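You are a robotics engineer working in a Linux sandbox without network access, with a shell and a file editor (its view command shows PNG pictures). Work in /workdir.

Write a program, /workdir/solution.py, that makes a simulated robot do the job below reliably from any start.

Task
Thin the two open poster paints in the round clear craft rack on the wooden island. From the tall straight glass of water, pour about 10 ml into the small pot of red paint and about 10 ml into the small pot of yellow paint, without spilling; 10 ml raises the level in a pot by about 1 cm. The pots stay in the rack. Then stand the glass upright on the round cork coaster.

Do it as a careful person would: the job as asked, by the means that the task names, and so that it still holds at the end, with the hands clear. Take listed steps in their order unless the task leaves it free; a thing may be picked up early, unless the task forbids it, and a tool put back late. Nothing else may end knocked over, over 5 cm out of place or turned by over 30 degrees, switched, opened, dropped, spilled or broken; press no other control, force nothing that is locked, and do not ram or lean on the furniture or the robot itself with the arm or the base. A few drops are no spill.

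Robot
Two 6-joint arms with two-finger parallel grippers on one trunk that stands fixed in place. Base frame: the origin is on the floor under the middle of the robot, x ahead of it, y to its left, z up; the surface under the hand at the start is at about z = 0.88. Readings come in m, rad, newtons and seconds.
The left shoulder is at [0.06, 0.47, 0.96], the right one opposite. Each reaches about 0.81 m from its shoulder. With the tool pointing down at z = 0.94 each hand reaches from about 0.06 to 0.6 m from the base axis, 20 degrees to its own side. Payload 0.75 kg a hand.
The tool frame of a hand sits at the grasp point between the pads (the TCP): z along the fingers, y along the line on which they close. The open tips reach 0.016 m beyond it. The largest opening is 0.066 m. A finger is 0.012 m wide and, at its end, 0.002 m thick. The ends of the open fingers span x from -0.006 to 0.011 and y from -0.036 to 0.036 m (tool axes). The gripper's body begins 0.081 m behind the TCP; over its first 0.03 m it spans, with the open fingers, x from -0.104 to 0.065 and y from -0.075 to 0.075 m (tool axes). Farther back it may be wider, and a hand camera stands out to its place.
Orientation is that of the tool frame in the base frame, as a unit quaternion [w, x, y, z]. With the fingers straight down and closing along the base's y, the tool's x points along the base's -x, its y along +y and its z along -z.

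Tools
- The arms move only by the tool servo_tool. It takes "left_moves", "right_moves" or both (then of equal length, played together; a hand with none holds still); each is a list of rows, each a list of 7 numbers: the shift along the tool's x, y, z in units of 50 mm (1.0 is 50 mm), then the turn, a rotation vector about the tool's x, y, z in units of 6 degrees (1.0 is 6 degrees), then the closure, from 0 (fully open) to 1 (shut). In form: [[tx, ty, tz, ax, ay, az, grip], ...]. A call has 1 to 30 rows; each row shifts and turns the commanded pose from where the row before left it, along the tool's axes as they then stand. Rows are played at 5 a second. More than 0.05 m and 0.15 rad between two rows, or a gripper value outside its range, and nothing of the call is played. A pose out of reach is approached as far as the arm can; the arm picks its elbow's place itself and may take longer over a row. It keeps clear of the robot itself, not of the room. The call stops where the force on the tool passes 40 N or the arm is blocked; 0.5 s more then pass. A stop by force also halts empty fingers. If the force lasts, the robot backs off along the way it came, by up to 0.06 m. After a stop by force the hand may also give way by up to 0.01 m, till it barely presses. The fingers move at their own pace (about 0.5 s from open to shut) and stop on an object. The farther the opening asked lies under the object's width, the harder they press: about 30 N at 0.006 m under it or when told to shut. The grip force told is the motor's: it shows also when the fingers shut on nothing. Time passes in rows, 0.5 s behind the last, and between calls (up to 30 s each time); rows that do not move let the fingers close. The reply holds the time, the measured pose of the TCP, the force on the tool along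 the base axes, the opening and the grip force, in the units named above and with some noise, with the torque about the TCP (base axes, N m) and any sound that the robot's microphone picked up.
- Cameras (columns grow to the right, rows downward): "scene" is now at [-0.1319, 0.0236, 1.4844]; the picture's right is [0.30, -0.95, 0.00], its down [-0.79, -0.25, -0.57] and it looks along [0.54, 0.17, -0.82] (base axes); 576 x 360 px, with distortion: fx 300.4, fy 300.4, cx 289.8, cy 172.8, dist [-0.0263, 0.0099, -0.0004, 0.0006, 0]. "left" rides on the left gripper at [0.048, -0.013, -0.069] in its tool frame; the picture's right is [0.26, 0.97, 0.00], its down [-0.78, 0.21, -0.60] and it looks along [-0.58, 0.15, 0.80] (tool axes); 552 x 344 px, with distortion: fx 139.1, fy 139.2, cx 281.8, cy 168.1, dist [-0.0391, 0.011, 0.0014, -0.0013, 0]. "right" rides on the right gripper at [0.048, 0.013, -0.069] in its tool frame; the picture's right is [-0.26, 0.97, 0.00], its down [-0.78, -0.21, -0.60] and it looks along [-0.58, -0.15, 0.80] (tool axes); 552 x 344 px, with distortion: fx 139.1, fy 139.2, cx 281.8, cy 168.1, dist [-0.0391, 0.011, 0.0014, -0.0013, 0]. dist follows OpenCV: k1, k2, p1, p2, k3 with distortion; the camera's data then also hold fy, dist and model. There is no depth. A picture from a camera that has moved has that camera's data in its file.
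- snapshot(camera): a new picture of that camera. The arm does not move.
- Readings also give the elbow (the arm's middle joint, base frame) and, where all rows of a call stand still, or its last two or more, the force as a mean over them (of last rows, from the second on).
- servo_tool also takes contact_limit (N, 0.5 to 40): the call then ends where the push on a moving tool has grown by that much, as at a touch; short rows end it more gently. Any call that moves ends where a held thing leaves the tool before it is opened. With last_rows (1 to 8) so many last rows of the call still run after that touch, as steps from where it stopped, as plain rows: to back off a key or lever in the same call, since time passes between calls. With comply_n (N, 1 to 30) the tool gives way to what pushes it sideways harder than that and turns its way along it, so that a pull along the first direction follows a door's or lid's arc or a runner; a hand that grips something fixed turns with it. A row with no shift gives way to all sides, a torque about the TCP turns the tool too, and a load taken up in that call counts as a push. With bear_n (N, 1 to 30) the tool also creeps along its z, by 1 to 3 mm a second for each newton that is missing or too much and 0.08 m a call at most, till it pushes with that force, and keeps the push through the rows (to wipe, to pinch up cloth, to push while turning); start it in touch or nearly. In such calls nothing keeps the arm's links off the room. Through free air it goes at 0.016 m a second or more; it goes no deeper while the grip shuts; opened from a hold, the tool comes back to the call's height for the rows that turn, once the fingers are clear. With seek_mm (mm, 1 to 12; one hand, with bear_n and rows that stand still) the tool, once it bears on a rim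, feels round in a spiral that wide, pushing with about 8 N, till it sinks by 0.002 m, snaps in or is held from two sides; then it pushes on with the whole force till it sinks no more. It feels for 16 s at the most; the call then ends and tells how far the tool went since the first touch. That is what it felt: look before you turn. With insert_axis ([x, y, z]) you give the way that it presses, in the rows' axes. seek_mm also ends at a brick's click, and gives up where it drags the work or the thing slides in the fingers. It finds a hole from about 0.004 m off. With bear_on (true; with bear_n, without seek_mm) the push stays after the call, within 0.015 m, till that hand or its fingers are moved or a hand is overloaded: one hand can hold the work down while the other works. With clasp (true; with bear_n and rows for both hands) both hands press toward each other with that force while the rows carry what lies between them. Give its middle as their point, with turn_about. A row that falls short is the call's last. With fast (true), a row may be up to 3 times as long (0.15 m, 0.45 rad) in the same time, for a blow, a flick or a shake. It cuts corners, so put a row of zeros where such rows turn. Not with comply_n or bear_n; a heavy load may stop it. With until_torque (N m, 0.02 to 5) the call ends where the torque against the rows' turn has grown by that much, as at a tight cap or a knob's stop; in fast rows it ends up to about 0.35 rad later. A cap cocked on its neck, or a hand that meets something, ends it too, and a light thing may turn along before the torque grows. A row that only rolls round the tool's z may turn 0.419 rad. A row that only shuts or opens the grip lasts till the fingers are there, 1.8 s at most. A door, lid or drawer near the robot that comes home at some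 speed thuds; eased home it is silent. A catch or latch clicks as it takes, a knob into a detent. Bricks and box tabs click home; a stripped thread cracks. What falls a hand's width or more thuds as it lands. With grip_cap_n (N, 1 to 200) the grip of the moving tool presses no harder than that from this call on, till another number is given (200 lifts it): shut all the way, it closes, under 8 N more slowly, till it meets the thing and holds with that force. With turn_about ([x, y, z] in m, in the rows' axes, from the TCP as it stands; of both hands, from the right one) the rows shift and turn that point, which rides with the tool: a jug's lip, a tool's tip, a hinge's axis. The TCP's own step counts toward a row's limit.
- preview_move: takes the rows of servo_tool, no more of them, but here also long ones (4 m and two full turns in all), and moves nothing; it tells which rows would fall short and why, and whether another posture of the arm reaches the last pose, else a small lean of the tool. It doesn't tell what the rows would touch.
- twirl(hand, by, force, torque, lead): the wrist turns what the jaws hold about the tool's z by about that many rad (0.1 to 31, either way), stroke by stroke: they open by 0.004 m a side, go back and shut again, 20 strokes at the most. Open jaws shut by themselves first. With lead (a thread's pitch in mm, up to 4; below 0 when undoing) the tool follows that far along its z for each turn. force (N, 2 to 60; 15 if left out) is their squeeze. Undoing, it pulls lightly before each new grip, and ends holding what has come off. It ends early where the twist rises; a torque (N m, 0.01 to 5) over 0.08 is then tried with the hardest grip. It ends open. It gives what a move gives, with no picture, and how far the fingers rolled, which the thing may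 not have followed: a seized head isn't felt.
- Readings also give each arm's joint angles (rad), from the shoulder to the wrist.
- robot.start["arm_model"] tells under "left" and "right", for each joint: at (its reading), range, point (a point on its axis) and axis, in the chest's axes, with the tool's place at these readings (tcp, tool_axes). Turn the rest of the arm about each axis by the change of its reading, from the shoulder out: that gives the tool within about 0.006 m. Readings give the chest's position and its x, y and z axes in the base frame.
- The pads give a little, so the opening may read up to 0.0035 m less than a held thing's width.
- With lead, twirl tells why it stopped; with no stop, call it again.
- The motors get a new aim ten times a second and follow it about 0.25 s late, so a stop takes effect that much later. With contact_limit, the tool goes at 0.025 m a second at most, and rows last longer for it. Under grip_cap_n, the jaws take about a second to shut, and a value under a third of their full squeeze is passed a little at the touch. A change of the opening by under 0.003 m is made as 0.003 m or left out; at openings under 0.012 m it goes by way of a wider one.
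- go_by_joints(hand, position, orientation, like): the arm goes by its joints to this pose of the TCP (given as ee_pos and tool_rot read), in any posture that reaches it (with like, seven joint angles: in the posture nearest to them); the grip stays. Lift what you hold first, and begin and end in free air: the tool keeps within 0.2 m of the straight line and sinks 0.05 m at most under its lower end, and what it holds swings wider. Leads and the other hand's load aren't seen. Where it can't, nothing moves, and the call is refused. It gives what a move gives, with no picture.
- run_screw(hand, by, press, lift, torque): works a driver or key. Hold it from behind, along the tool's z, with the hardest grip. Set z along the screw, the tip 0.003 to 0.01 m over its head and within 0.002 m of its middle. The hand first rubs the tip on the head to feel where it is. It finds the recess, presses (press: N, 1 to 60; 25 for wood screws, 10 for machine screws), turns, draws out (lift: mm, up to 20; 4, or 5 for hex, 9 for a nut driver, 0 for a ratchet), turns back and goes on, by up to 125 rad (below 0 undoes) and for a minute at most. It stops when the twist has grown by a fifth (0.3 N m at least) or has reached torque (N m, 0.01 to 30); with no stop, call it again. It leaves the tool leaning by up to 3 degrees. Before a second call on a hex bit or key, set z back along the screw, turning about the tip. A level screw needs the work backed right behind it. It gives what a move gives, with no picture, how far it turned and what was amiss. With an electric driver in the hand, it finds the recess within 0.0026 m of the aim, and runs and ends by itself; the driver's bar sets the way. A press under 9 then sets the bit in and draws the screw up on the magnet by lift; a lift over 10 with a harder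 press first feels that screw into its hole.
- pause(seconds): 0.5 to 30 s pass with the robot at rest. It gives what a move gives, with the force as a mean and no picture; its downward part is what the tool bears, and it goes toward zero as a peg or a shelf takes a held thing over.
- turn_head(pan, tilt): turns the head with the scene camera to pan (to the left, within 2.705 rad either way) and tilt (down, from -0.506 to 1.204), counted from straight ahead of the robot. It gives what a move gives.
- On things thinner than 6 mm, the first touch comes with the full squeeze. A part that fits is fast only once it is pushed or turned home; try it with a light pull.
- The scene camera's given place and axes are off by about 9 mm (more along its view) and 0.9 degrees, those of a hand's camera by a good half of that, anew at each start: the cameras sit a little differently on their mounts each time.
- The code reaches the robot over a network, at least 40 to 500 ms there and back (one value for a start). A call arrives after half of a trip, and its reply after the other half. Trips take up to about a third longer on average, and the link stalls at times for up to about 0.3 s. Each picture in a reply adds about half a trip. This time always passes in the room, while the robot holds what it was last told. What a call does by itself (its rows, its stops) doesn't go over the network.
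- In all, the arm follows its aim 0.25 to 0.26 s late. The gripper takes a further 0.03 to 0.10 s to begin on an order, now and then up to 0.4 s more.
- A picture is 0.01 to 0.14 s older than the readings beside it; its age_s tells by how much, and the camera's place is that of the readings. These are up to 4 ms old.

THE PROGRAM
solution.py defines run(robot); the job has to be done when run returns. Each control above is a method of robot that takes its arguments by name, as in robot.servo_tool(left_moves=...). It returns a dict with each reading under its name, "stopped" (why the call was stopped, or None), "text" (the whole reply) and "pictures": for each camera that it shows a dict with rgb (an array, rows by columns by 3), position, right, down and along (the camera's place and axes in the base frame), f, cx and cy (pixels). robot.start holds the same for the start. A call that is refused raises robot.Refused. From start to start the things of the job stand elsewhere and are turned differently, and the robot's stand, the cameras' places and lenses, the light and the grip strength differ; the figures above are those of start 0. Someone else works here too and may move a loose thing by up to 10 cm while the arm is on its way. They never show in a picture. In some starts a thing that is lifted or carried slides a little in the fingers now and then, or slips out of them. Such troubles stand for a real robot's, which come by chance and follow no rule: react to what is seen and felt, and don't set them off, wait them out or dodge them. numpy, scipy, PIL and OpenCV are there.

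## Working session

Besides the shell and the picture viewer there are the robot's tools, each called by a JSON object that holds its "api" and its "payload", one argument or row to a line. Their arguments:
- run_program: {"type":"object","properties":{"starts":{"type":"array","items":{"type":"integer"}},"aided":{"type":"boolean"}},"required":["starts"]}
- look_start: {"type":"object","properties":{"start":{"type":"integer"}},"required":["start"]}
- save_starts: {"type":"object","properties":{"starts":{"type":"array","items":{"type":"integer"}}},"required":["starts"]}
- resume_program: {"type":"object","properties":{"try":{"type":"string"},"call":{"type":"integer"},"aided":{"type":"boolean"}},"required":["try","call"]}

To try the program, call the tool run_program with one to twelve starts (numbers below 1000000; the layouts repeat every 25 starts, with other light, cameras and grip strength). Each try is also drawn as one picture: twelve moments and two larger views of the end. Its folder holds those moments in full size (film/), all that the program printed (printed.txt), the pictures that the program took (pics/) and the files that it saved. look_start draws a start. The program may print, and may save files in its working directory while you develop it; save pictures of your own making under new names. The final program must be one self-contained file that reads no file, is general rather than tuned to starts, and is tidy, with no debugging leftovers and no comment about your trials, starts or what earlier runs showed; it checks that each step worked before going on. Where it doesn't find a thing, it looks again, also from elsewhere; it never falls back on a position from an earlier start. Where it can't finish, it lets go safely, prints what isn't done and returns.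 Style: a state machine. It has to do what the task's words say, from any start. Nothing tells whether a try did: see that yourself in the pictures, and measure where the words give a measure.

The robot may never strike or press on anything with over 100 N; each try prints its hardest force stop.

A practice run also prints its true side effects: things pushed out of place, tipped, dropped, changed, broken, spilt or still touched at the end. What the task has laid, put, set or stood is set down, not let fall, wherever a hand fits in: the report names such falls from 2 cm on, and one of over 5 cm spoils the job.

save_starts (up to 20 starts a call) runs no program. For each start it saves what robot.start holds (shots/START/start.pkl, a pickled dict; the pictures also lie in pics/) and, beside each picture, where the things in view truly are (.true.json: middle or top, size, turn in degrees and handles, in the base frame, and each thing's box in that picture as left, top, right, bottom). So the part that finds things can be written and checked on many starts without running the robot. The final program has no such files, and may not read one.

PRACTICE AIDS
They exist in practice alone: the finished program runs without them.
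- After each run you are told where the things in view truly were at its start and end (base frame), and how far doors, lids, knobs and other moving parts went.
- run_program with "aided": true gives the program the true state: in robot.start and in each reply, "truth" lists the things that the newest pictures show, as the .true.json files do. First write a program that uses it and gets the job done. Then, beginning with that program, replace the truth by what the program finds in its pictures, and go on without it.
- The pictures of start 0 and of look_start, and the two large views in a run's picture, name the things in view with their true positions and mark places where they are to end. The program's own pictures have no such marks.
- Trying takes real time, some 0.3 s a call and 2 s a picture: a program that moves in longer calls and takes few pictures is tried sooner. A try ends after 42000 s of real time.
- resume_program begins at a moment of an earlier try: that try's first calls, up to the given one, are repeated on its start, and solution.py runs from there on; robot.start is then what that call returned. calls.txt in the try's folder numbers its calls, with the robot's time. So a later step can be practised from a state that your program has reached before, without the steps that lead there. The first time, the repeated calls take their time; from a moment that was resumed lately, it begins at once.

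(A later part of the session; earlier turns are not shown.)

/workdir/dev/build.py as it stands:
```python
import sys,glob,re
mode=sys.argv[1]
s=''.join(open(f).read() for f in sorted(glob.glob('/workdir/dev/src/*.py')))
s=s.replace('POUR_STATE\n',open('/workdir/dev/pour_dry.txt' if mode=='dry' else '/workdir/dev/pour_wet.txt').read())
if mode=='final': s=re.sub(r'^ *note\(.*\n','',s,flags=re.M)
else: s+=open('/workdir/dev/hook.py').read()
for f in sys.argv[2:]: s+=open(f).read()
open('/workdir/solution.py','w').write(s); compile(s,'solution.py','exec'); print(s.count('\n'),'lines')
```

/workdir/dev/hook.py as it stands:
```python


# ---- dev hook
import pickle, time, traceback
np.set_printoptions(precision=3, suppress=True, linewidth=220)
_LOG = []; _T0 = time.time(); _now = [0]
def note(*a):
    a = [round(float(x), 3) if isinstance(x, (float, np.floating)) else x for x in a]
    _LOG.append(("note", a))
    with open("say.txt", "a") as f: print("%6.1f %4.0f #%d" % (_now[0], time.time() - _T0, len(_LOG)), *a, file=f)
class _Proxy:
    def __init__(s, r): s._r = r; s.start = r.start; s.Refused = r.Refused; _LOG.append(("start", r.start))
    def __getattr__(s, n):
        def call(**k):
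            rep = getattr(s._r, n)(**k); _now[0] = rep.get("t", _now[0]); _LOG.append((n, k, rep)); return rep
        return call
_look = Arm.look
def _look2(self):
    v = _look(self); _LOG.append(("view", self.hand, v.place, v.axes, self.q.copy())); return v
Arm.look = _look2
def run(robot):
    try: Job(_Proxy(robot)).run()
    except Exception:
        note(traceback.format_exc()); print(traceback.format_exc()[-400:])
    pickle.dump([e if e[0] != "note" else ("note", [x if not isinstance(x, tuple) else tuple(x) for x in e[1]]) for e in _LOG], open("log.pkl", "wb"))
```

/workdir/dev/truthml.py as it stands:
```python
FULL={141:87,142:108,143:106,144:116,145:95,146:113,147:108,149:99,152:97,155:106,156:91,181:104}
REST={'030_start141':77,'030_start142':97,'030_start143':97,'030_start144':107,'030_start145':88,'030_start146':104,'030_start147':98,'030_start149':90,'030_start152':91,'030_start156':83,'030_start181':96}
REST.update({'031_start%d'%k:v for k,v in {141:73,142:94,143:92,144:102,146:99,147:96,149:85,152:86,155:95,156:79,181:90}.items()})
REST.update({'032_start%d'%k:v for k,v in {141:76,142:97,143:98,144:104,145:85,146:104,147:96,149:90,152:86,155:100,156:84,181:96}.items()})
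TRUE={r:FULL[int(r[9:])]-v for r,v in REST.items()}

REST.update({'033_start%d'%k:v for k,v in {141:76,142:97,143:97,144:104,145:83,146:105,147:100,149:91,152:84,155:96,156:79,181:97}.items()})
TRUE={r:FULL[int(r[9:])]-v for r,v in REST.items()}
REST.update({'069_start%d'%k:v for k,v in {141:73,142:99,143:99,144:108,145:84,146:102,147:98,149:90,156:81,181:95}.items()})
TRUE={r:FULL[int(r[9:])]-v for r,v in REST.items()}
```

{"api": "run_program", "payload": {
  "starts": [141,142,143,144,145,146,147,149,152,155,156,181]
}}

```text
start 141: the program ran to its end; ended at 125 s after 59 calls; force stops 0; side effects: highball tipped; spilled 76 ml or g; highball is still touched; something was spilt; picture: runs/070_start141/film.png
truly, at the start (base frame, m): tall glass middle [0.36, -0.232, 0.955], turned -8.0 degrees; poster paint pot middle [0.432, 0.108, 0.92], turned -90.0 degrees; poster paint pot middle [0.447, -0.03, 0.92], turned -90.0 degrees; coaster middle [0.714, -0.278, 0.883], turned -136.0 degrees; paint pot lid middle [0.35, 0.31, 0.886], turned -90.0 degrees; art brush middle [0.519, -0.067, 0.967], turned -90.0 degrees; paint pot lid middle [0.423, 0.013, 0.951], turned -90.0 degrees; wooden craft stick middle [0.497, -0.023, 0.983], turned -90.0 degrees; paint pot lid middle [0.35, 0.25, 0.886], turned -90.0 degrees; wooden craft stick middle [0.508, -0.024, 0.983], turned -90.0 degrees; wooden craft stick middle [0.519, -0.025, 0.984], turned -90.0 degrees; wooden craft stick middle [0.53, -0.025, 0.984], turned -90.0 degrees; poster paint pot middle [0.423, 0.013, 0.92], turned -90.0 degrees; paint pot lid middle [0.464, 0.03, 0.951], turned -90.0 degrees; paint pot lid middle [0.416, 0.06, 0.951], turned -90.0 degrees; poster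 paint pot middle [0.464, 0.03, 0.92], turned -90.0 degrees
truly, at the end (base frame, m): tall glass middle [0.441, -0.498, 1.192], turned 170.0 degrees; poster paint pot middle [0.432, 0.108, 0.92], turned -90.0 degrees; poster paint pot middle [0.447, -0.03, 0.92], turned -90.0 degrees; coaster middle [0.714, -0.278, 0.883], turned -136.0 degrees; paint pot lid middle [0.35, 0.31, 0.886], turned -90.0 degrees; paint pot lid middle [0.35, 0.25, 0.886], turned -90.0 degrees; glue cap middle [0.518, 0.138, 1.029], turned -90.0 degrees
The yellow paint has got about 9.0 ml.
tilt 122

start 142: the program ran to its end; ended at 141 s after 60 calls; force stops 0; side effects: highball tipped; spilled 98 ml or g; highball is still touched; something was spilt; picture: runs/070_start142/film.png
truly, at the start (base frame, m): tall glass middle [0.349, -0.183, 0.955], turned 106.0 degrees; poster paint pot middle [0.374, 0.215, 0.92], turned 1.0 degrees; poster paint pot middle [0.36, 0.07, 0.92], turned -90.0 degrees; coaster middle [0.5, -0.088, 0.883], turned -95.0 degrees; paint pot lid middle [0.329, 0.16, 0.951], turned -90.0 degrees; paint pot lid middle [0.336, 0.113, 0.951], turned -90.0 degrees; glue cap middle [0.437, 0.17, 1.029], turned -90.0 degrees; paint pot lid middle [0.378, 0.13, 0.951], turned -90.0 degrees; wooden craft stick middle [0.41, 0.077, 0.983], turned -90.0 degrees; glue cap middle [0.431, 0.238, 1.029], turned -90.0 degrees; wooden craft stick middle [0.421, 0.076, 0.983], turned -90.0 degrees; glue cap middle [0.467, 0.131, 1.023], turned -90.0 degrees; wooden craft stick middle [0.432, 0.075, 0.984], turned -90.0 degrees; poster paint pot middle [0.329, 0.16, 0.92], turned -90.0 degrees; poster paint pot middle [0.336, 0.113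, 0.92], turned -90.0 degrees; art brush middle [0.432, 0.033, 0.967], turned -90.0 degrees
truly, at the end (base frame, m): tall glass middle [0.444, -0.498, 1.188], turned 46.0 degrees; poster paint pot middle [0.374, 0.215, 0.92], turned 1.0 degrees; poster paint pot middle [0.36, 0.07, 0.92], turned -90.0 degrees; coaster middle [0.5, -0.088, 0.883], turned -95.0 degrees; glue cap middle [0.431, 0.238, 1.029], turned -90.0 degrees; paint pot lid middle [0.35, 0.41, 0.886], turned -90.0 degrees; paint pot lid middle [0.35, 0.35, 0.886], turned -90.0 degrees; glue cap middle [0.437, 0.17, 1.029], turned -90.0 degrees; craft glue bottle middle [0.431, 0.238, 0.954], turned -90.0 degrees; glue cap middle [0.467, 0.131, 1.023], turned -90.0 degrees; paint pot lid middle [0.329, 0.16, 0.951], turned -90.0 degrees; tacky glue bottle middle [0.437, 0.17, 0.956], turned -90.0 degrees
The yellow paint has got about 9.5 ml.
tilt 120

start 143: the program ran to its end; ended at 120 s after 62 calls; force stops 0; side effects: highball tipped; spilled 98 ml or g; highball is still touched; something was spilt; picture: runs/070_start143/film.png
truly, at the start (base frame, m): tall glass middle [0.361, -0.31, 0.955], turned 104.0 degrees; poster paint pot middle [0.378, 0.015, 0.92], turned -90.0 degrees; poster paint pot middle [0.393, -0.123, 0.92], turned -90.0 degrees; coaster middle [0.6, -0.347, 0.883], turned -179.0 degrees; art brush middle [0.465, -0.16, 0.967], turned -90.0 degrees; wooden craft stick middle [0.443, -0.116, 0.983], turned -90.0 degrees; wooden craft stick middle [0.454, -0.117, 0.983], turned -90.0 degrees; wooden craft stick middle [0.465, -0.118, 0.984], turned -90.0 degrees; wooden craft stick middle [0.476, -0.118, 0.984], turned -90.0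 degrees; paint pot lid middle [0.369, -0.08, 0.951], turned -90.0 degrees; paint pot lid middle [0.41, -0.063, 0.951], turned -90.0 degrees; poster paint pot middle [0.369, -0.08, 0.92], turned -90.0 degrees; paint pot lid middle [0.35, 0.31, 0.886], turned -90.0 degrees; glue cap middle [0.5, -0.062, 1.023], turned -90.0 degrees; paint pot lid middle [0.362, -0.033, 0.951], turned -90.0 degrees; green pencil middle [0.51, -0.1, 0.971], turned -90.0 degrees
truly, at the end (base frame, m): tall glass middle [0.442, -0.485, 1.188], turned 41.0 degrees; poster paint pot middle [0.378, 0.015, 0.92], turned -90.0 degrees; poster paint pot middle [0.393, -0.123, 0.92], turned -90.0 degrees; coaster middle [0.6, -0.347, 0.883], turned -179.0 degrees; art brush middle [0.465, -0.16, 0.967], turned -90.0 degrees; paint pot lid middle [0.35, 0.31, 0.886], turned -90.0 degrees; wooden craft stick middle [0.454, -0.117, 0.983], turned -90.0 degrees; wooden craft stick middle [0.465, -0.117, 0.984], turned -90.0 degrees; wooden craft stick middle [0.443, -0.116, 0.982], turned -90.0 degrees; wooden craft stick middle [0.476, -0.118, 0.984], turned -90.0 degrees; paint pot lid middle [0.35, 0.25, 0.886], turned -90.0 degrees; green pencil middle [0.524, -0.105, 0.968], turned -90.0 degrees; green pencil middle [0.51, -0.1, 0.971], turned -90.0 degrees; glue cap middle [0.5, -0.062, 1.023], turned -90.0 degrees; champagne flute middle [0.798, -0.269, 1.023], turned -90.0 degrees; paint pot lid middle [0.369, -0.08, 0.951], turned -90.0 degrees
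The yellow paint has got about 9.2 ml.
tilt 123

start 144: the program ran to its end; ended at 110 s after 54 calls; force stops 0; side effects: highball tipped; spilled 107 ml or g; highball is still touched; something was spilt; picture: runs/070_start144/film.png
truly, at the start (base frame, m): tall glass middle [0.362, -0.16, 0.955], turned 89.0 degrees; poster paint pot middle [0.438, 0.058, 0.92], turned -90.0 degrees; poster paint pot middle [0.453, -0.08, 0.92], turned -90.0 degrees; coaster middle [0.63, -0.269, 0.883], turned -96.0 degrees; paint pot lid middle [0.429, -0.037, 0.951], turned -90.0 degrees; wooden craft stick middle [0.503, -0.073, 0.983], turned -90.0 degrees; art brush middle [0.525, -0.117, 0.967], turned -90.0 degrees; wooden craft stick middle [0.514, -0.074, 0.983], turned -90.0 degrees; wooden craft stick middle [0.525, -0.075, 0.984], turned -90.0 degrees; paint pot lid middle [0.422, 0.01, 0.951], turned -90.0 degrees; poster paint pot middle [0.429, -0.037, 0.92], turned -90.0 degrees; paint pot lid middle [0.47, -0.02, 0.951], turned -90.0 degrees; wooden craft stick middle [0.536, -0.075, 0.984], turned -90.0 degrees; poster paint pot middle [0.422, 0.01, 0.92], turned -90.0 degrees; poster paint pot middle [0.47, -0.02, 0.92], turned -90.0 degrees; glue cap middle [0.53, 0.02, 1.029], turned -90.0 degrees
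truly, at the end (base frame, m): tall glass middle [0.445, -0.488, 1.189], turned 55.0 degrees; poster paint pot middle [0.438, 0.058, 0.92], turned -90.0 degrees; poster paint pot middle [0.453, -0.08, 0.92], turned -90.0 degrees; coaster middle [0.63, -0.269, 0.883], turned -96.0 degrees; art brush middle [0.525, -0.117, 0.967], turned -90.0 degrees; paint pot lid middle [0.3, 0.26, 0.886], turned -90.0 degrees; wooden craft stick middle [0.503, -0.073, 0.982], turned -90.0 degrees; wooden craft stick middle [0.514, -0.074, 0.983], turned -90.0 degrees; wooden craft stick middle [0.525, -0.075, 0.984], turned -90.0 degrees; wooden craft stick middle [0.536, -0.075, 0.984], turned -90.0 degrees
The yellow paint has got about 9.8 ml.
tilt 121

start 145: the program ran to its end; ended at 143 s after 67 calls; force stops 0; side effects: highball tipped; spilled 86 ml or g; highball is still touched; something was spilt; picture: runs/070_start145/film.png
truly, at the start (base frame, m): tall glass middle [0.345, -0.248, 0.955], turned -131.0 degrees; poster paint pot middle [0.378, 0.039, 0.92], turned -90.0 degrees; poster paint pot middle [0.393, -0.099, 0.92], turned -90.0 degrees; coaster middle [0.617, -0.313, 0.883], turned 11.0 degrees; art brush middle [0.465, -0.136, 0.967], turned -90.0 degrees; wooden craft stick middle [0.443, -0.092, 0.983], turned -90.0 degrees; wooden craft stick middle [0.454, -0.093, 0.983], turned -90.0 degrees; wooden craft stick middle [0.465, -0.094, 0.984], turned -90.0 degrees; wooden craft stick middle [0.476, -0.094, 0.984], turned -90.0 degrees; paint pot lid middle [0.35, 0.31, 0.886], turned -90.0 degrees; paint pot lid middle [0.369, -0.056, 0.951], turned -90.0 degrees; paint pot lid middle [0.41, -0.039, 0.951],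 turned -90.0 degrees; poster paint pot middle [0.369, -0.056, 0.92], turned -90.0 degrees; paint pot lid middle [0.35, 0.25, 0.886], turned -90.0 degrees; green pencil middle [0.51, -0.076, 0.971], turned -90.0 degrees; glue cap middle [0.5, -0.038, 1.023], turned -90.0 degrees
truly, at the end (base frame, m): tall glass middle [0.445, -0.525, 1.206], turned -109.0 degrees; poster paint pot middle [0.378, 0.039, 0.92], turned -90.0 degrees; poster paint pot middle [0.393, -0.099, 0.92], turned -90.0 degrees; coaster middle [0.617, -0.313, 0.883], turned 11.0 degrees; paint pot lid middle [0.35, 0.31, 0.886], turned -90.0 degrees; art brush middle [0.465, -0.136, 0.967], turned -90.0 degrees; paint pot lid middle [0.35, 0.25, 0.886], turned -90.0 degrees; wooden craft stick middle [0.465, -0.093, 0.984], turned -90.0 degrees; wooden craft stick middle [0.454, -0.093, 0.983], turned -90.0 degrees; wooden craft stick middle [0.476, -0.094, 0.984], turned -90.0 degrees; wooden craft stick middle [0.443, -0.092, 0.982], turned -90.0 degrees
The yellow paint has got about 9.3 ml.
tilt 123

start 146: the program ran to its end; ended at 139 s after 61 calls; force stops 0; side effects: highball tipped; spilled 104 ml or g; highball is still touched; something was spilt; picture: runs/070_start146/film.png
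truly, at the start (base frame, m): tall glass middle [0.494, -0.047, 0.955], turned -68.0 degrees; poster paint pot middle [0.328, 0.208, 0.92], turned -90.0 degrees; poster paint pot middle [0.343, 0.07, 0.92], turned -90.0 degrees; coaster middle [0.499, -0.172, 0.883], turned 44.0 degrees; paint pot lid middle [0.319, 0.113, 0.951], turned -90.0 degrees; paint pot lid middle [0.312, 0.16, 0.951], turned -90.0 degrees; glue cap middle [0.42, 0.17, 1.029], turned -90.0 degrees; wooden craft stick middle [0.393, 0.077, 0.983], turned -90.0 degrees; paint pot lid middle [0.36, 0.13, 0.951], turned -90.0 degrees; wooden craft stick middle [0.404, 0.076, 0.983], turned -90.0 degrees; glue cap middle [0.414, 0.238, 1.029], turned -90.0 degrees; glue cap middle [0.45, 0.131, 1.023], turned -90.0 degrees; wooden craft stick middle [0.415, 0.075, 0.984], turned -90.0 degrees; wooden craft stick middle [0.426, 0.075, 0.984], turned -90.0 degrees; poster paint pot middle [0.319, 0.113, 0.92], turned -90.0 degrees; poster paint pot middle [0.312, 0.16, 0.92], turned -90.0 degrees
truly, at the end (base frame, m): tall glass middle [0.448, -0.481, 1.184], turned -163.0 degrees; poster paint pot middle [0.328, 0.208, 0.92], turned -90.0 degrees; poster paint pot middle [0.343, 0.07, 0.92], turned -90.0 degrees; coaster middle [0.499, -0.172, 0.883], turned 44.0 degrees; glue cap middle [0.414, 0.238, 1.029], turned -90.0 degrees; paint pot lid middle [0.35, 0.41, 0.886], turned -90.0 degrees; paint pot lid middle [0.35, 0.35, 0.886], turned -90.0 degrees; glue cap middle [0.42, 0.17, 1.029], turned -90.0 degrees; craft glue bottle middle [0.414, 0.238, 0.954], turned -90.0 degrees; glue cap middle [0.45, 0.131, 1.023], turned -90.0 degrees; tacky glue bottle middle [0.42, 0.17, 0.956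], turned -90.0 degrees; paint pot lid middle [0.312, 0.16, 0.951], turned -90.0 degrees
truly, parts that move: craft turntable turns from 0 (shut) to 360 (open) degrees: -0 at the start, -0 to -0 on the way, -0 at the end
The yellow paint has got about 8.9 ml.
tilt 122

start 147: the program ran to its end; ended at 148 s after 71 calls; force stops 0; side effects: highball tipped; spilled 98 ml or g; highball is still touched; something was spilt; picture: runs/070_start147/film.png
truly, at the start (base frame, m): tall glass middle [0.309, -0.003, 0.955], turned 34.0 degrees; poster paint pot middle [0.241, 0.258, 0.92], turned -90.0 degrees; poster paint pot middle [0.256, 0.12, 0.92], turned -90.0 degrees; coaster middle [0.402, -0.189, 0.883], turned 122.0 degrees; wooden craft stick middle [0.306, 0.127, 0.983], turned -90.0 degrees; glue cap middle [0.333, 0.22, 1.029], turned -90.0 degrees; wooden craft stick middle [0.317, 0.126, 0.983], turned -90.0 degrees; glue cap middle [0.363, 0.181, 1.023], turned -90.0 degrees; wooden craft stick middle [0.328, 0.125, 0.984], turned -90.0 degrees; wooden craft stick middle [0.339, 0.125, 0.984], turned -90.0 degrees; art brush middle [0.328, 0.083, 0.967], turned -90.0 degrees; paint pot lid middle [0.232, 0.163, 0.951], turned -90.0 degrees; paint pot lid middle [0.274, 0.18, 0.951], turned -90.0 degrees; paint pot lid middle [0.225, 0.21, 0.951], turned -90.0 degrees; glue cap middle [0.327, 0.288, 1.029], turned -90.0 degrees; green pencil middle [0.373, 0.143, 0.971], turned -90.0 degrees
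truly, at the end (base frame, m): tall glass middle [0.455, -0.491, 1.187], turned 74.0 degrees; poster paint pot middle [0.241, 0.258, 0.92], turned -90.0 degrees; poster paint pot middle [0.256, 0.12, 0.92], turned -90.0 degrees; coaster middle [0.402, -0.189, 0.883], turned 122.0 degrees; glue cap middle [0.327, 0.288, 1.029], turned -90.0 degrees; glue cap middle [0.333, 0.22, 1.029], turned -90.0 degrees; craft glue bottle middle [0.327, 0.288, 0.954], turned -90.0 degrees; paint pot lid middle [0.35, 0.46, 0.886], turned -90.0 degrees; paint pot lid middle [0.35, 0.4, 0.886], turned -90.0 degrees; glue cap middle [0.363, 0.181, 1.023], turned -90.0 degrees; tacky glue bottle middle [0.333, 0.22, 0.956], turned -90.0 degrees; paint pot lid middle [0.225, 0.21, 0.951], turned -90.0 degrees; paper glue bottle middle [0.363, 0.181, 0.953], turned -90.0 degrees; paint pot lid middle [0.274, 0.18, 0.951], turned -90.0 degrees; craft turntable middle [0.347, 0.194, 0.928], turned to -0.0 degrees (shut 0.0, open 360.0); green pencil middle [0.373, 0.143, 0.971], turned -90.0 degrees
truly, parts that move: craft turntable turns from 0 (shut) to 360 (open) degrees: -0 at the start, -0 to -0 on the way, -0 at the end
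aim: the glass slid in the fingers
The yellow paint has got about 9.8 ml.
tilt 105

start 149: the program ran to its end; ended at 295 s after 163 calls; force stops 0; side effects: highball tipped; spilled 88 ml or g; highball is still touched; something was spilt; picture: runs/070_start149/film.png
truly, at the start (base frame, m): tall glass middle [0.441, -0.027, 0.955], turned 92.0 degrees; poster paint pot middle [0.486, 0.269, 0.92], turned -82.0 degrees; poster paint pot middle [0.474, 0.12, 0.92], turned -90.0 degrees; coaster middle [0.469, -0.15, 0.883], turned 43.0 degrees; paint pot lid middle [0.443, 0.21, 0.951], turned -90.0 degrees; paint pot lid middle [0.45, 0.163, 0.951], turned -90.0 degrees; poster paint pot middle [0.443, 0.21, 0.92], turned -90.0 degrees; paint pot lid middle [0.491, 0.18, 0.951], turned -90.0 degrees; poster paint pot middle [0.45, 0.163, 0.92], turned -90.0 degrees; glue cap middle [0.551, 0.22, 1.029], turned -90.0 degrees; wooden craft stick middle [0.524, 0.127, 0.983], turned -90.0 degrees; glue cap middle [0.545, 0.288, 1.029], turned -90.0 degrees; wooden craft stick middle [0.535, 0.126, 0.983], turned -90.0 degrees; poster paint pot middle [0.491, 0.18, 0.92], turned -90.0 degrees; wooden craft stick middle [0.546, 0.125, 0.984], turned -90.0 degrees; glue cap middle [0.581, 0.181, 1.023], turned -90.0 degrees
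truly, at the end (base frame, m): tall glass middle [0.448, -0.482, 1.184], turned 64.0 degrees; poster paint pot middle [0.486, 0.269, 0.92], turned -82.0 degrees; poster paint pot middle [0.474, 0.12, 0.92], turned -90.0 degrees; coaster middle [0.469, -0.15, 0.883], turned 43.0 degrees; glue cap middle [0.545, 0.288, 1.029], turned -90.0 degrees; paint pot lid middle [0.35, 0.46, 0.886], turned -90.0 degrees; paint pot lid middle [0.35, 0.4, 0.886], turned -90.0 degrees; glue cap middle [0.551, 0.22, 1.029], turned -90.0 degrees; craft glue bottle middle [0.545, 0.288, 0.954], turned -90.0 degrees; paint pot lid middle [0.443, 0.21, 0.951], turned -90.0 degrees; poster paint pot middle [0.443, 0.21, 0.92], turned -90.0 degrees; glue cap middle [0.581, 0.181, 1.023], turned -90.0 degrees; tacky glue bottle middle [0.551, 0.22, 0.956], turned -90.0 degrees; paint pot lid middle [0.491, 0.18, 0.951], turned -90.0 degrees; paint pot lid middle [0.45, 0.163, 0.951], turned -90.0 degrees
The glass slid in the fingers and is put back.
The glass slid in the fingers and is put back.
take: the right arm was stopped: stopped in row 7 (right hand): the held thing left the tool; the commanded pose is now the measured one
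recover: the glass is not in the fingers
The yellow paint has got about 10.0 ml.
tilt 122

start 152: the program ran to its end; ended at 146 s after 76 calls; force stops 0; side effects: highball tipped; spilled 86 ml or g; highball is still touched; something was spilt; picture: runs/070_start152/film.png
truly, at the start (base frame, m): tall glass middle [0.389, 0.021, 0.955], turned -131.0 degrees; poster paint pot middle [0.414, 0.268, 0.92], turned 80.0 degrees; poster paint pot middle [0.412, 0.12, 0.92], turned -90.0 degrees; coaster middle [0.584, -0.081, 0.883], turned -68.0 degrees; paint pot lid middle [0.381, 0.21, 0.951], turned -90.0 degrees; paint pot lid middle [0.388, 0.163, 0.951], turned -90.0 degrees; glue cap middle [0.483, 0.288, 1.029], turned -90.0 degrees; glue cap middle [0.489, 0.22, 1.029], turned -90.0 degrees; paint pot lid middle [0.429, 0.18, 0.951], turned -90.0 degrees; poster paint pot middle [0.381, 0.21, 0.92], turned -90.0 degrees; poster paint pot middle [0.388, 0.163, 0.92], turned -90.0 degrees; wooden craft stick middle [0.462, 0.127, 0.983], turned -90.0 degrees; wooden craft stick middle [0.473, 0.126, 0.983], turned -90.0 degrees; glue cap middle [0.519, 0.181, 1.023], turned -90.0 degrees; poster paint pot middle [0.429, 0.18, 0.92], turned -90.0 degrees; wooden craft stick middle [0.484, 0.125, 0.984], turned -90.0 degrees
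truly, at the end (base frame, m): tall glass middle [0.446, -0.481, 1.174], turned -110.0 degrees; poster paint pot middle [0.414, 0.268, 0.92], turned 80.0 degrees; poster paint pot middle [0.412, 0.12, 0.92], turned -90.0 degrees; coaster middle [0.584, -0.081, 0.883], turned -68.0 degrees; glue cap middle [0.483, 0.288, 1.029], turned -90.0 degrees; glue cap middle [0.489, 0.22, 1.029], turned -90.0 degrees; paint pot lid middle [0.45, 0.46, 0.886], turned -90.0 degrees; paint pot lid middle [0.45, 0.4, 0.886], turned -90.0 degrees; craft glue bottle middle [0.483, 0.288, 0.954], turned -90.0 degrees; paint pot lid middle [0.381, 0.21, 0.951], turned -90.0 degrees; glue cap middle [0.519, 0.181, 1.023], turned -90.0 degrees; tacky glue bottle middle [0.489, 0.22, 0.956], turned -90.0 degrees; paint pot lid middle [0.429, 0.18, 0.951], turned -90.0 degrees; poster paint pot middle [0.381, 0.21, 0.92], turned -90.0 degrees; paint pot lid middle [0.388, 0.163, 0.951], turned -90.0 degrees; wooden craft stick middle [0.462, 0.127, 0.982], turned -90.0 degrees
truly, parts that move: craft turntable turns from 0 (shut) to 360 (open) degrees: -0 at the start, -0 to -0 on the way, -0 at the end
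aim: the glass slid in the fingers
The yellow paint has got about 8.9 ml.
tilt 103

start 155: the program ran to its end; ended at 141 s after 60 calls; force stops 0; side effects: highball tipped; spilled 98 ml or g; highball is still touched; something was spilt; picture: runs/070_start155/film.png
truly, at the start (base frame, m): tall glass middle [0.327, -0.089, 0.955], turned -71.0 degrees; poster paint pot middle [0.378, 0.169, 0.92], turned -90.0 degrees; poster paint pot middle [0.393, 0.031, 0.92], turned -90.0 degrees; coaster middle [0.586, -0.15, 0.883], turned -67.0 degrees; paint pot lid middle [0.362, 0.121, 0.951], turned -90.0 degrees; paint pot lid middle [0.369, 0.074, 0.951], turned -90.0 degrees; glue cap middle [0.47, 0.131, 1.029], turned -90.0 degrees; paint pot lid middle [0.411, 0.091, 0.951], turned -90.0 degrees; glue cap middle [0.464, 0.199, 1.029], turned -90.0 degrees; poster paint pot middle [0.362, 0.121, 0.92], turned -90.0 degrees; wooden craft stick middle [0.443, 0.038, 0.983], turned -90.0 degrees; poster paint pot middle [0.369, 0.074, 0.92], turned -90.0 degrees; wooden craft stick middle [0.454, 0.037, 0.983], turned -90.0 degrees; glue cap middle [0.5, 0.092, 1.023], turned -90.0 degrees; wooden craft stick middle [0.465, 0.036, 0.984], turned -90.0 degrees; poster paint pot middle [0.411, 0.091, 0.92], turned -90.0 degrees
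truly, at the end (base frame, m): tall glass middle [0.44, -0.485, 1.179], turned -129.0 degrees; poster paint pot middle [0.378, 0.169, 0.92], turned -90.0 degrees; poster paint pot middle [0.393, 0.031, 0.92], turned -90.0 degrees; coaster middle [0.586, -0.15, 0.883], turned -67.0 degrees; paint pot lid middle [0.35, 0.45, 0.886], turned -90.0 degrees; paint pot lid middle [0.35, 0.51, 0.886], turned -90.0 degrees; glue cap middle [0.464, 0.199, 1.029], turned -90.0 degrees; craft glue bottle middle [0.464, 0.199, 0.954], turned -90.0 degrees; glue cap middle [0.47, 0.131, 1.029], turned -90.0 degrees
The yellow paint has got about 8.9 ml.
tilt 121

start 156: the program ran to its end; ended at 140 s after 69 calls; force stops 0; side effects: highball tipped; spilled 81 ml or g; highball is still touched; something was spilt; picture: runs/070_start156/film.png
truly, at the start (base frame, m): tall glass middle [0.591, -0.107, 0.955], turned -136.0 degrees; poster paint pot middle [0.45, 0.158, 0.92], turned -90.0 degrees; poster paint pot middle [0.465, 0.02, 0.92], turned -90.0 degrees; coaster middle [0.546, -0.25, 0.883], turned 37.0 degrees; paint pot lid middle [0.434, 0.11, 0.951], turned -90.0 degrees; paint pot lid middle [0.441, 0.063, 0.951], turned -90.0 degrees; poster paint pot middle [0.434, 0.11, 0.92], turned -90.0 degrees; paint pot lid middle [0.483, 0.08, 0.951], turned -90.0 degrees; poster paint pot middle [0.441, 0.063, 0.92], turned -90.0 degrees; glue cap middle [0.542, 0.12, 1.029], turned -90.0 degrees; glue cap middle [0.536, 0.188, 1.029], turned -90.0 degrees; wooden craft stick middle [0.515, 0.027, 0.983], turned -90.0 degrees; wooden craft stick middle [0.526, 0.026, 0.983], turned -90.0 degrees; poster paint pot middle [0.483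, 0.08, 0.92], turned -90.0 degrees; wooden craft stick middle [0.537, 0.025, 0.984], turned -90.0 degrees; glue cap middle [0.572, 0.081, 1.023], turned -90.0 degrees
truly, at the end (base frame, m): tall glass middle [0.447, -0.488, 1.186], turned -115.0 degrees; poster paint pot middle [0.45, 0.158, 0.92], turned -90.0 degrees; poster paint pot middle [0.465, 0.02, 0.92], turned -90.0 degrees; coaster middle [0.546, -0.25, 0.883], turned 37.0 degrees; paint pot lid middle [0.5, 0.36, 0.886], turned -90.0 degrees; glue cap middle [0.536, 0.188, 1.029], turned -90.0 degrees; paint pot lid middle [0.5, 0.3, 0.886], turned -90.0 degrees
truly, parts that move: craft turntable turns from 0 (shut) to 360 (open) degrees: -0 at the start, -0 to -0 on the way, -0 at the end
The yellow paint has got about 9.4 ml.
tilt 124

start 181: the program ran to its end; ended at 125 s after 60 calls; force stops 0; side effects: highball tipped; spilled 94 ml or g; highball is still touched; something was spilt; picture: runs/070_start181/film.png
truly, at the start (base frame, m): tall glass middle [0.591, -0.107, 0.955], turned -136.0 degrees; poster paint pot middle [0.45, 0.158, 0.92], turned -90.0 degrees; poster paint pot middle [0.465, 0.02, 0.92], turned -90.0 degrees; coaster middle [0.546, -0.25, 0.883], turned 37.0 degrees; paint pot lid middle [0.434, 0.11, 0.951], turned -90.0 degrees; paint pot lid middle [0.441, 0.063, 0.951], turned -90.0 degrees; poster paint pot middle [0.434, 0.11, 0.92], turned -90.0 degrees; paint pot lid middle [0.482, 0.08, 0.951], turned -90.0 degrees; poster paint pot middle [0.441, 0.063, 0.92], turned -90.0 degrees; glue cap middle [0.542, 0.12, 1.029], turned -90.0 degrees; glue cap middle [0.536, 0.188, 1.029], turned -90.0 degrees; wooden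 craft stick middle [0.515, 0.027, 0.983], turned -90.0 degrees; poster paint pot middle [0.482, 0.08, 0.92], turned -90.0 degrees; wooden craft stick middle [0.526, 0.026, 0.983], turned -90.0 degrees; wooden craft stick middle [0.537, 0.025, 0.984], turned -90.0 degrees; glue cap middle [0.572, 0.081, 1.023], turned -90.0 degrees
truly, at the end (base frame, m): tall glass middle [0.446, -0.486, 1.188], turned -119.0 degrees; poster paint pot middle [0.45, 0.158, 0.92], turned -90.0 degrees; poster paint pot middle [0.465, 0.02, 0.92], turned -90.0 degrees; coaster middle [0.546, -0.25, 0.883], turned 37.0 degrees; paint pot lid middle [0.5, 0.36, 0.886], turned -90.0 degrees; glue cap middle [0.536, 0.188, 1.029], turned -90.0 degrees; paint pot lid middle [0.5, 0.3, 0.886], turned -90.0 degrees
truly, parts that move: craft turntable turns from 0 (shut) to 360 (open) degrees: -0 at the start, -0 to -0 on the way, -0 at the end
The yellow paint has got about 9.8 ml.
tilt 122
```

```bash
cd /workdir/dev; cat >> truthml.py <<'E'
REST.update({'070_start%d'%k:v for k,v in {141:76,142:98,143:98,144:107,145:86,146:104,147:98,149:88,152:86,155:98,156:81,181:94}.items()})
TRUE={r:FULL[int(r[9:])]-v for r,v in REST.items()}
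E
python build.py final; python lint.py; cp ../solution.py solution_071.py; diff solution_068.py solution_071.py; grep -n "note(\|pickle\|open(" ../solution.py; awk 'length>120' ../solution.py
```

```text
1820 lines
unused run
attr __doc__
attr __doc__
attr __doc__
attr __doc__
Counter()
[]
631a632
> GREY = 0.42  # The saturation under which the liquid no longer shows the paint's colour.
633c634
< Level = namedtuple("Level", "depth shade surface unevenness dazzling")
---
> Level = namedtuple("Level", "depth grey_depth shade surface unevenness dazzling")
635,636c636,651
< how much darker that wall is than the liquid's surface, how light and how uneven the surface is,
< and whether a lamp's reflection covers too much of it to trust all that."""
---
> and the liquid stands, if it looks grey; how much darker that wall is than the liquid's surface, how light
> and how uneven the surface is, and whether a lamp's reflection covers too much of it to trust all that."""
> 
> 
> def grey_level(view, wall, depths, under_neck):
>     """How far under the mouth a grey liquid meets the coloured wall; None if the liquid is not grey.
> 
>     The pot narrows toward its neck, so there the edge moves only half as fast as the level.
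>     """
>     rgb = smooth(view.rgb, 0.5)
>     colour = np.median(view.read(np.ptp(rgb, axis=2) / (rgb.max(2) + 10), wall), axis=0)
>     liquid = colour[depths > depths[-1] - 0.002].mean()
>     if liquid > GREY:
>         return None
>     edge = depths[colour >= (colour.max() + liquid) / 2][-1]
>     return min(edge, 2 * (edge - under_neck - 0.0005))
660c675,676
<     return Level(ends[0] if banded else None, shade, surface, surface - dim, (white > DAZZLE).mean() > 0.35)
---
>     return Level(ends[0] if banded else None, grey_level(view, wall, depths, under_neck),
>                  shade, surface, surface - dim, (white > DAZZLE).mean() > 0.35)
936c952
< ML_PER_MM, TILT_PER_ML = 1.05, 0.14 * DEG
---
> ML_PER_MM, TILT_PER_ML, USUAL_ROOM = 1.05, 0.14 * DEG, 13.0
982c998,999
<         return self.given() > (ENOUGH if self.level.depth else ENOUGH_UNSEEN)
---
>         in_sight = self.level.grey_depth is not None or self.level.depth and abs(self.level.shade) > 0.025
>         return self.given() > (ENOUGH if in_sight else ENOUGH_UNSEEN)
999,1000c1016,1030
<     def read(self, level):
<         """Keeps the guesses that fit a reading.
---
>     def clear_fit(self, level):
>         """How well the guesses fit clear water: a thin layer reads too high, and the wall pales only by degrees."""
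>         amounts, dry = self.amounts, self.dry
>         room = 1e3 * dry.depth - amounts / ML_PER_MM + np.interp(amounts, [0, 0.3, 5], [0, -0.35, 0.3])
>         shade = (0.07 + 0.9 * dry.shade) * np.clip((self.shade_gone_at - amounts) / 7.3, 0, 1)
>         return (edge_fit(level.depth, room, np.where(amounts < 0.1, 0.3, 0.6), -1.0)
>                 * (bell(level.shade - shade, 0.035 + 0.07 * shade) + 0.05))
> 
>     def clouded_fit(self, level):
>         """How well the guesses fit water that hides the wall up to its level, grey or in the paint's colour."""
>         room = (1e3 * self.dry.depth + USUAL_ROOM) / 2 - self.amounts / ML_PER_MM
>         if level.grey_depth is not None:
>             return bell(1e3 * level.grey_depth - room, np.interp(room, [3, 6], [1.1, 0.8])) + 0.003
>         shade = 0.08 * np.maximum(room - 4, 0)
>         return edge_fit(level.depth, room - 0.7, 0.6, 2.9) * (bell(level.shade - shade, 0.04) + 0.05)
1002,1014c1032,1037
<         Clouded water hides the wall up to the level. Clear water looks lighter than the bare paint
<         did, a thin layer of it reads too high, and the wall shows through it and pales only by degrees.
<         """
<         amounts, dry, self.level = self.amounts, self.dry, level
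<         room = 1e3 * dry.depth - amounts / ML_PER_MM
<         bent = np.interp(amounts, [0, 0.3, 5], [0, -0.35, 0.3])
<         seen_through = (0.07 + 0.9 * dry.shade) * np.clip((self.shade_gone_at - amounts) / 7, 0, 1)
<         clear = edge_fit(level.depth, room + bent, np.where(amounts < 0.1, 0.3, 0.6), -1.0)
<         clear = clear * (bell(level.shade - seen_through, 0.035 + 0.07 * seen_through) + 0.05)
<         clouded = edge_fit(level.depth, room - 0.2, 0.5, 2.5)
<         clouded = clouded * (bell(level.shade - 0.075 * np.maximum(room - 3, 0), 0.04) + 0.05)
<         clearness = np.interp(level.surface - dry.surface + 2 * level.unevenness, [0.12, 0.22], [0.01, 0.99])
<         fit = clouded + clearness * (clear - clouded)
---
>     def read(self, level):
>         """Keeps the guesses that fit a reading. Clear water looks lighter or less even than the bare paint did."""
>         self.level, fit = level, self.clouded_fit(level)
>         if level.grey_depth is None:
>             clearness = np.interp(level.surface - self.dry.surface + 2 * level.unevenness, [0.12, 0.22], [0.01, 0.99])
>             fit = fit + clearness * (self.clear_fit(level) - fit)
1017c1040
<             guesses[kept] for guesses in (self.span, self.onset, self.shade_gone_at, amounts))
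---
>             guesses[kept] for guesses in (self.span, self.onset, self.shade_gone_at, self.amounts))
```

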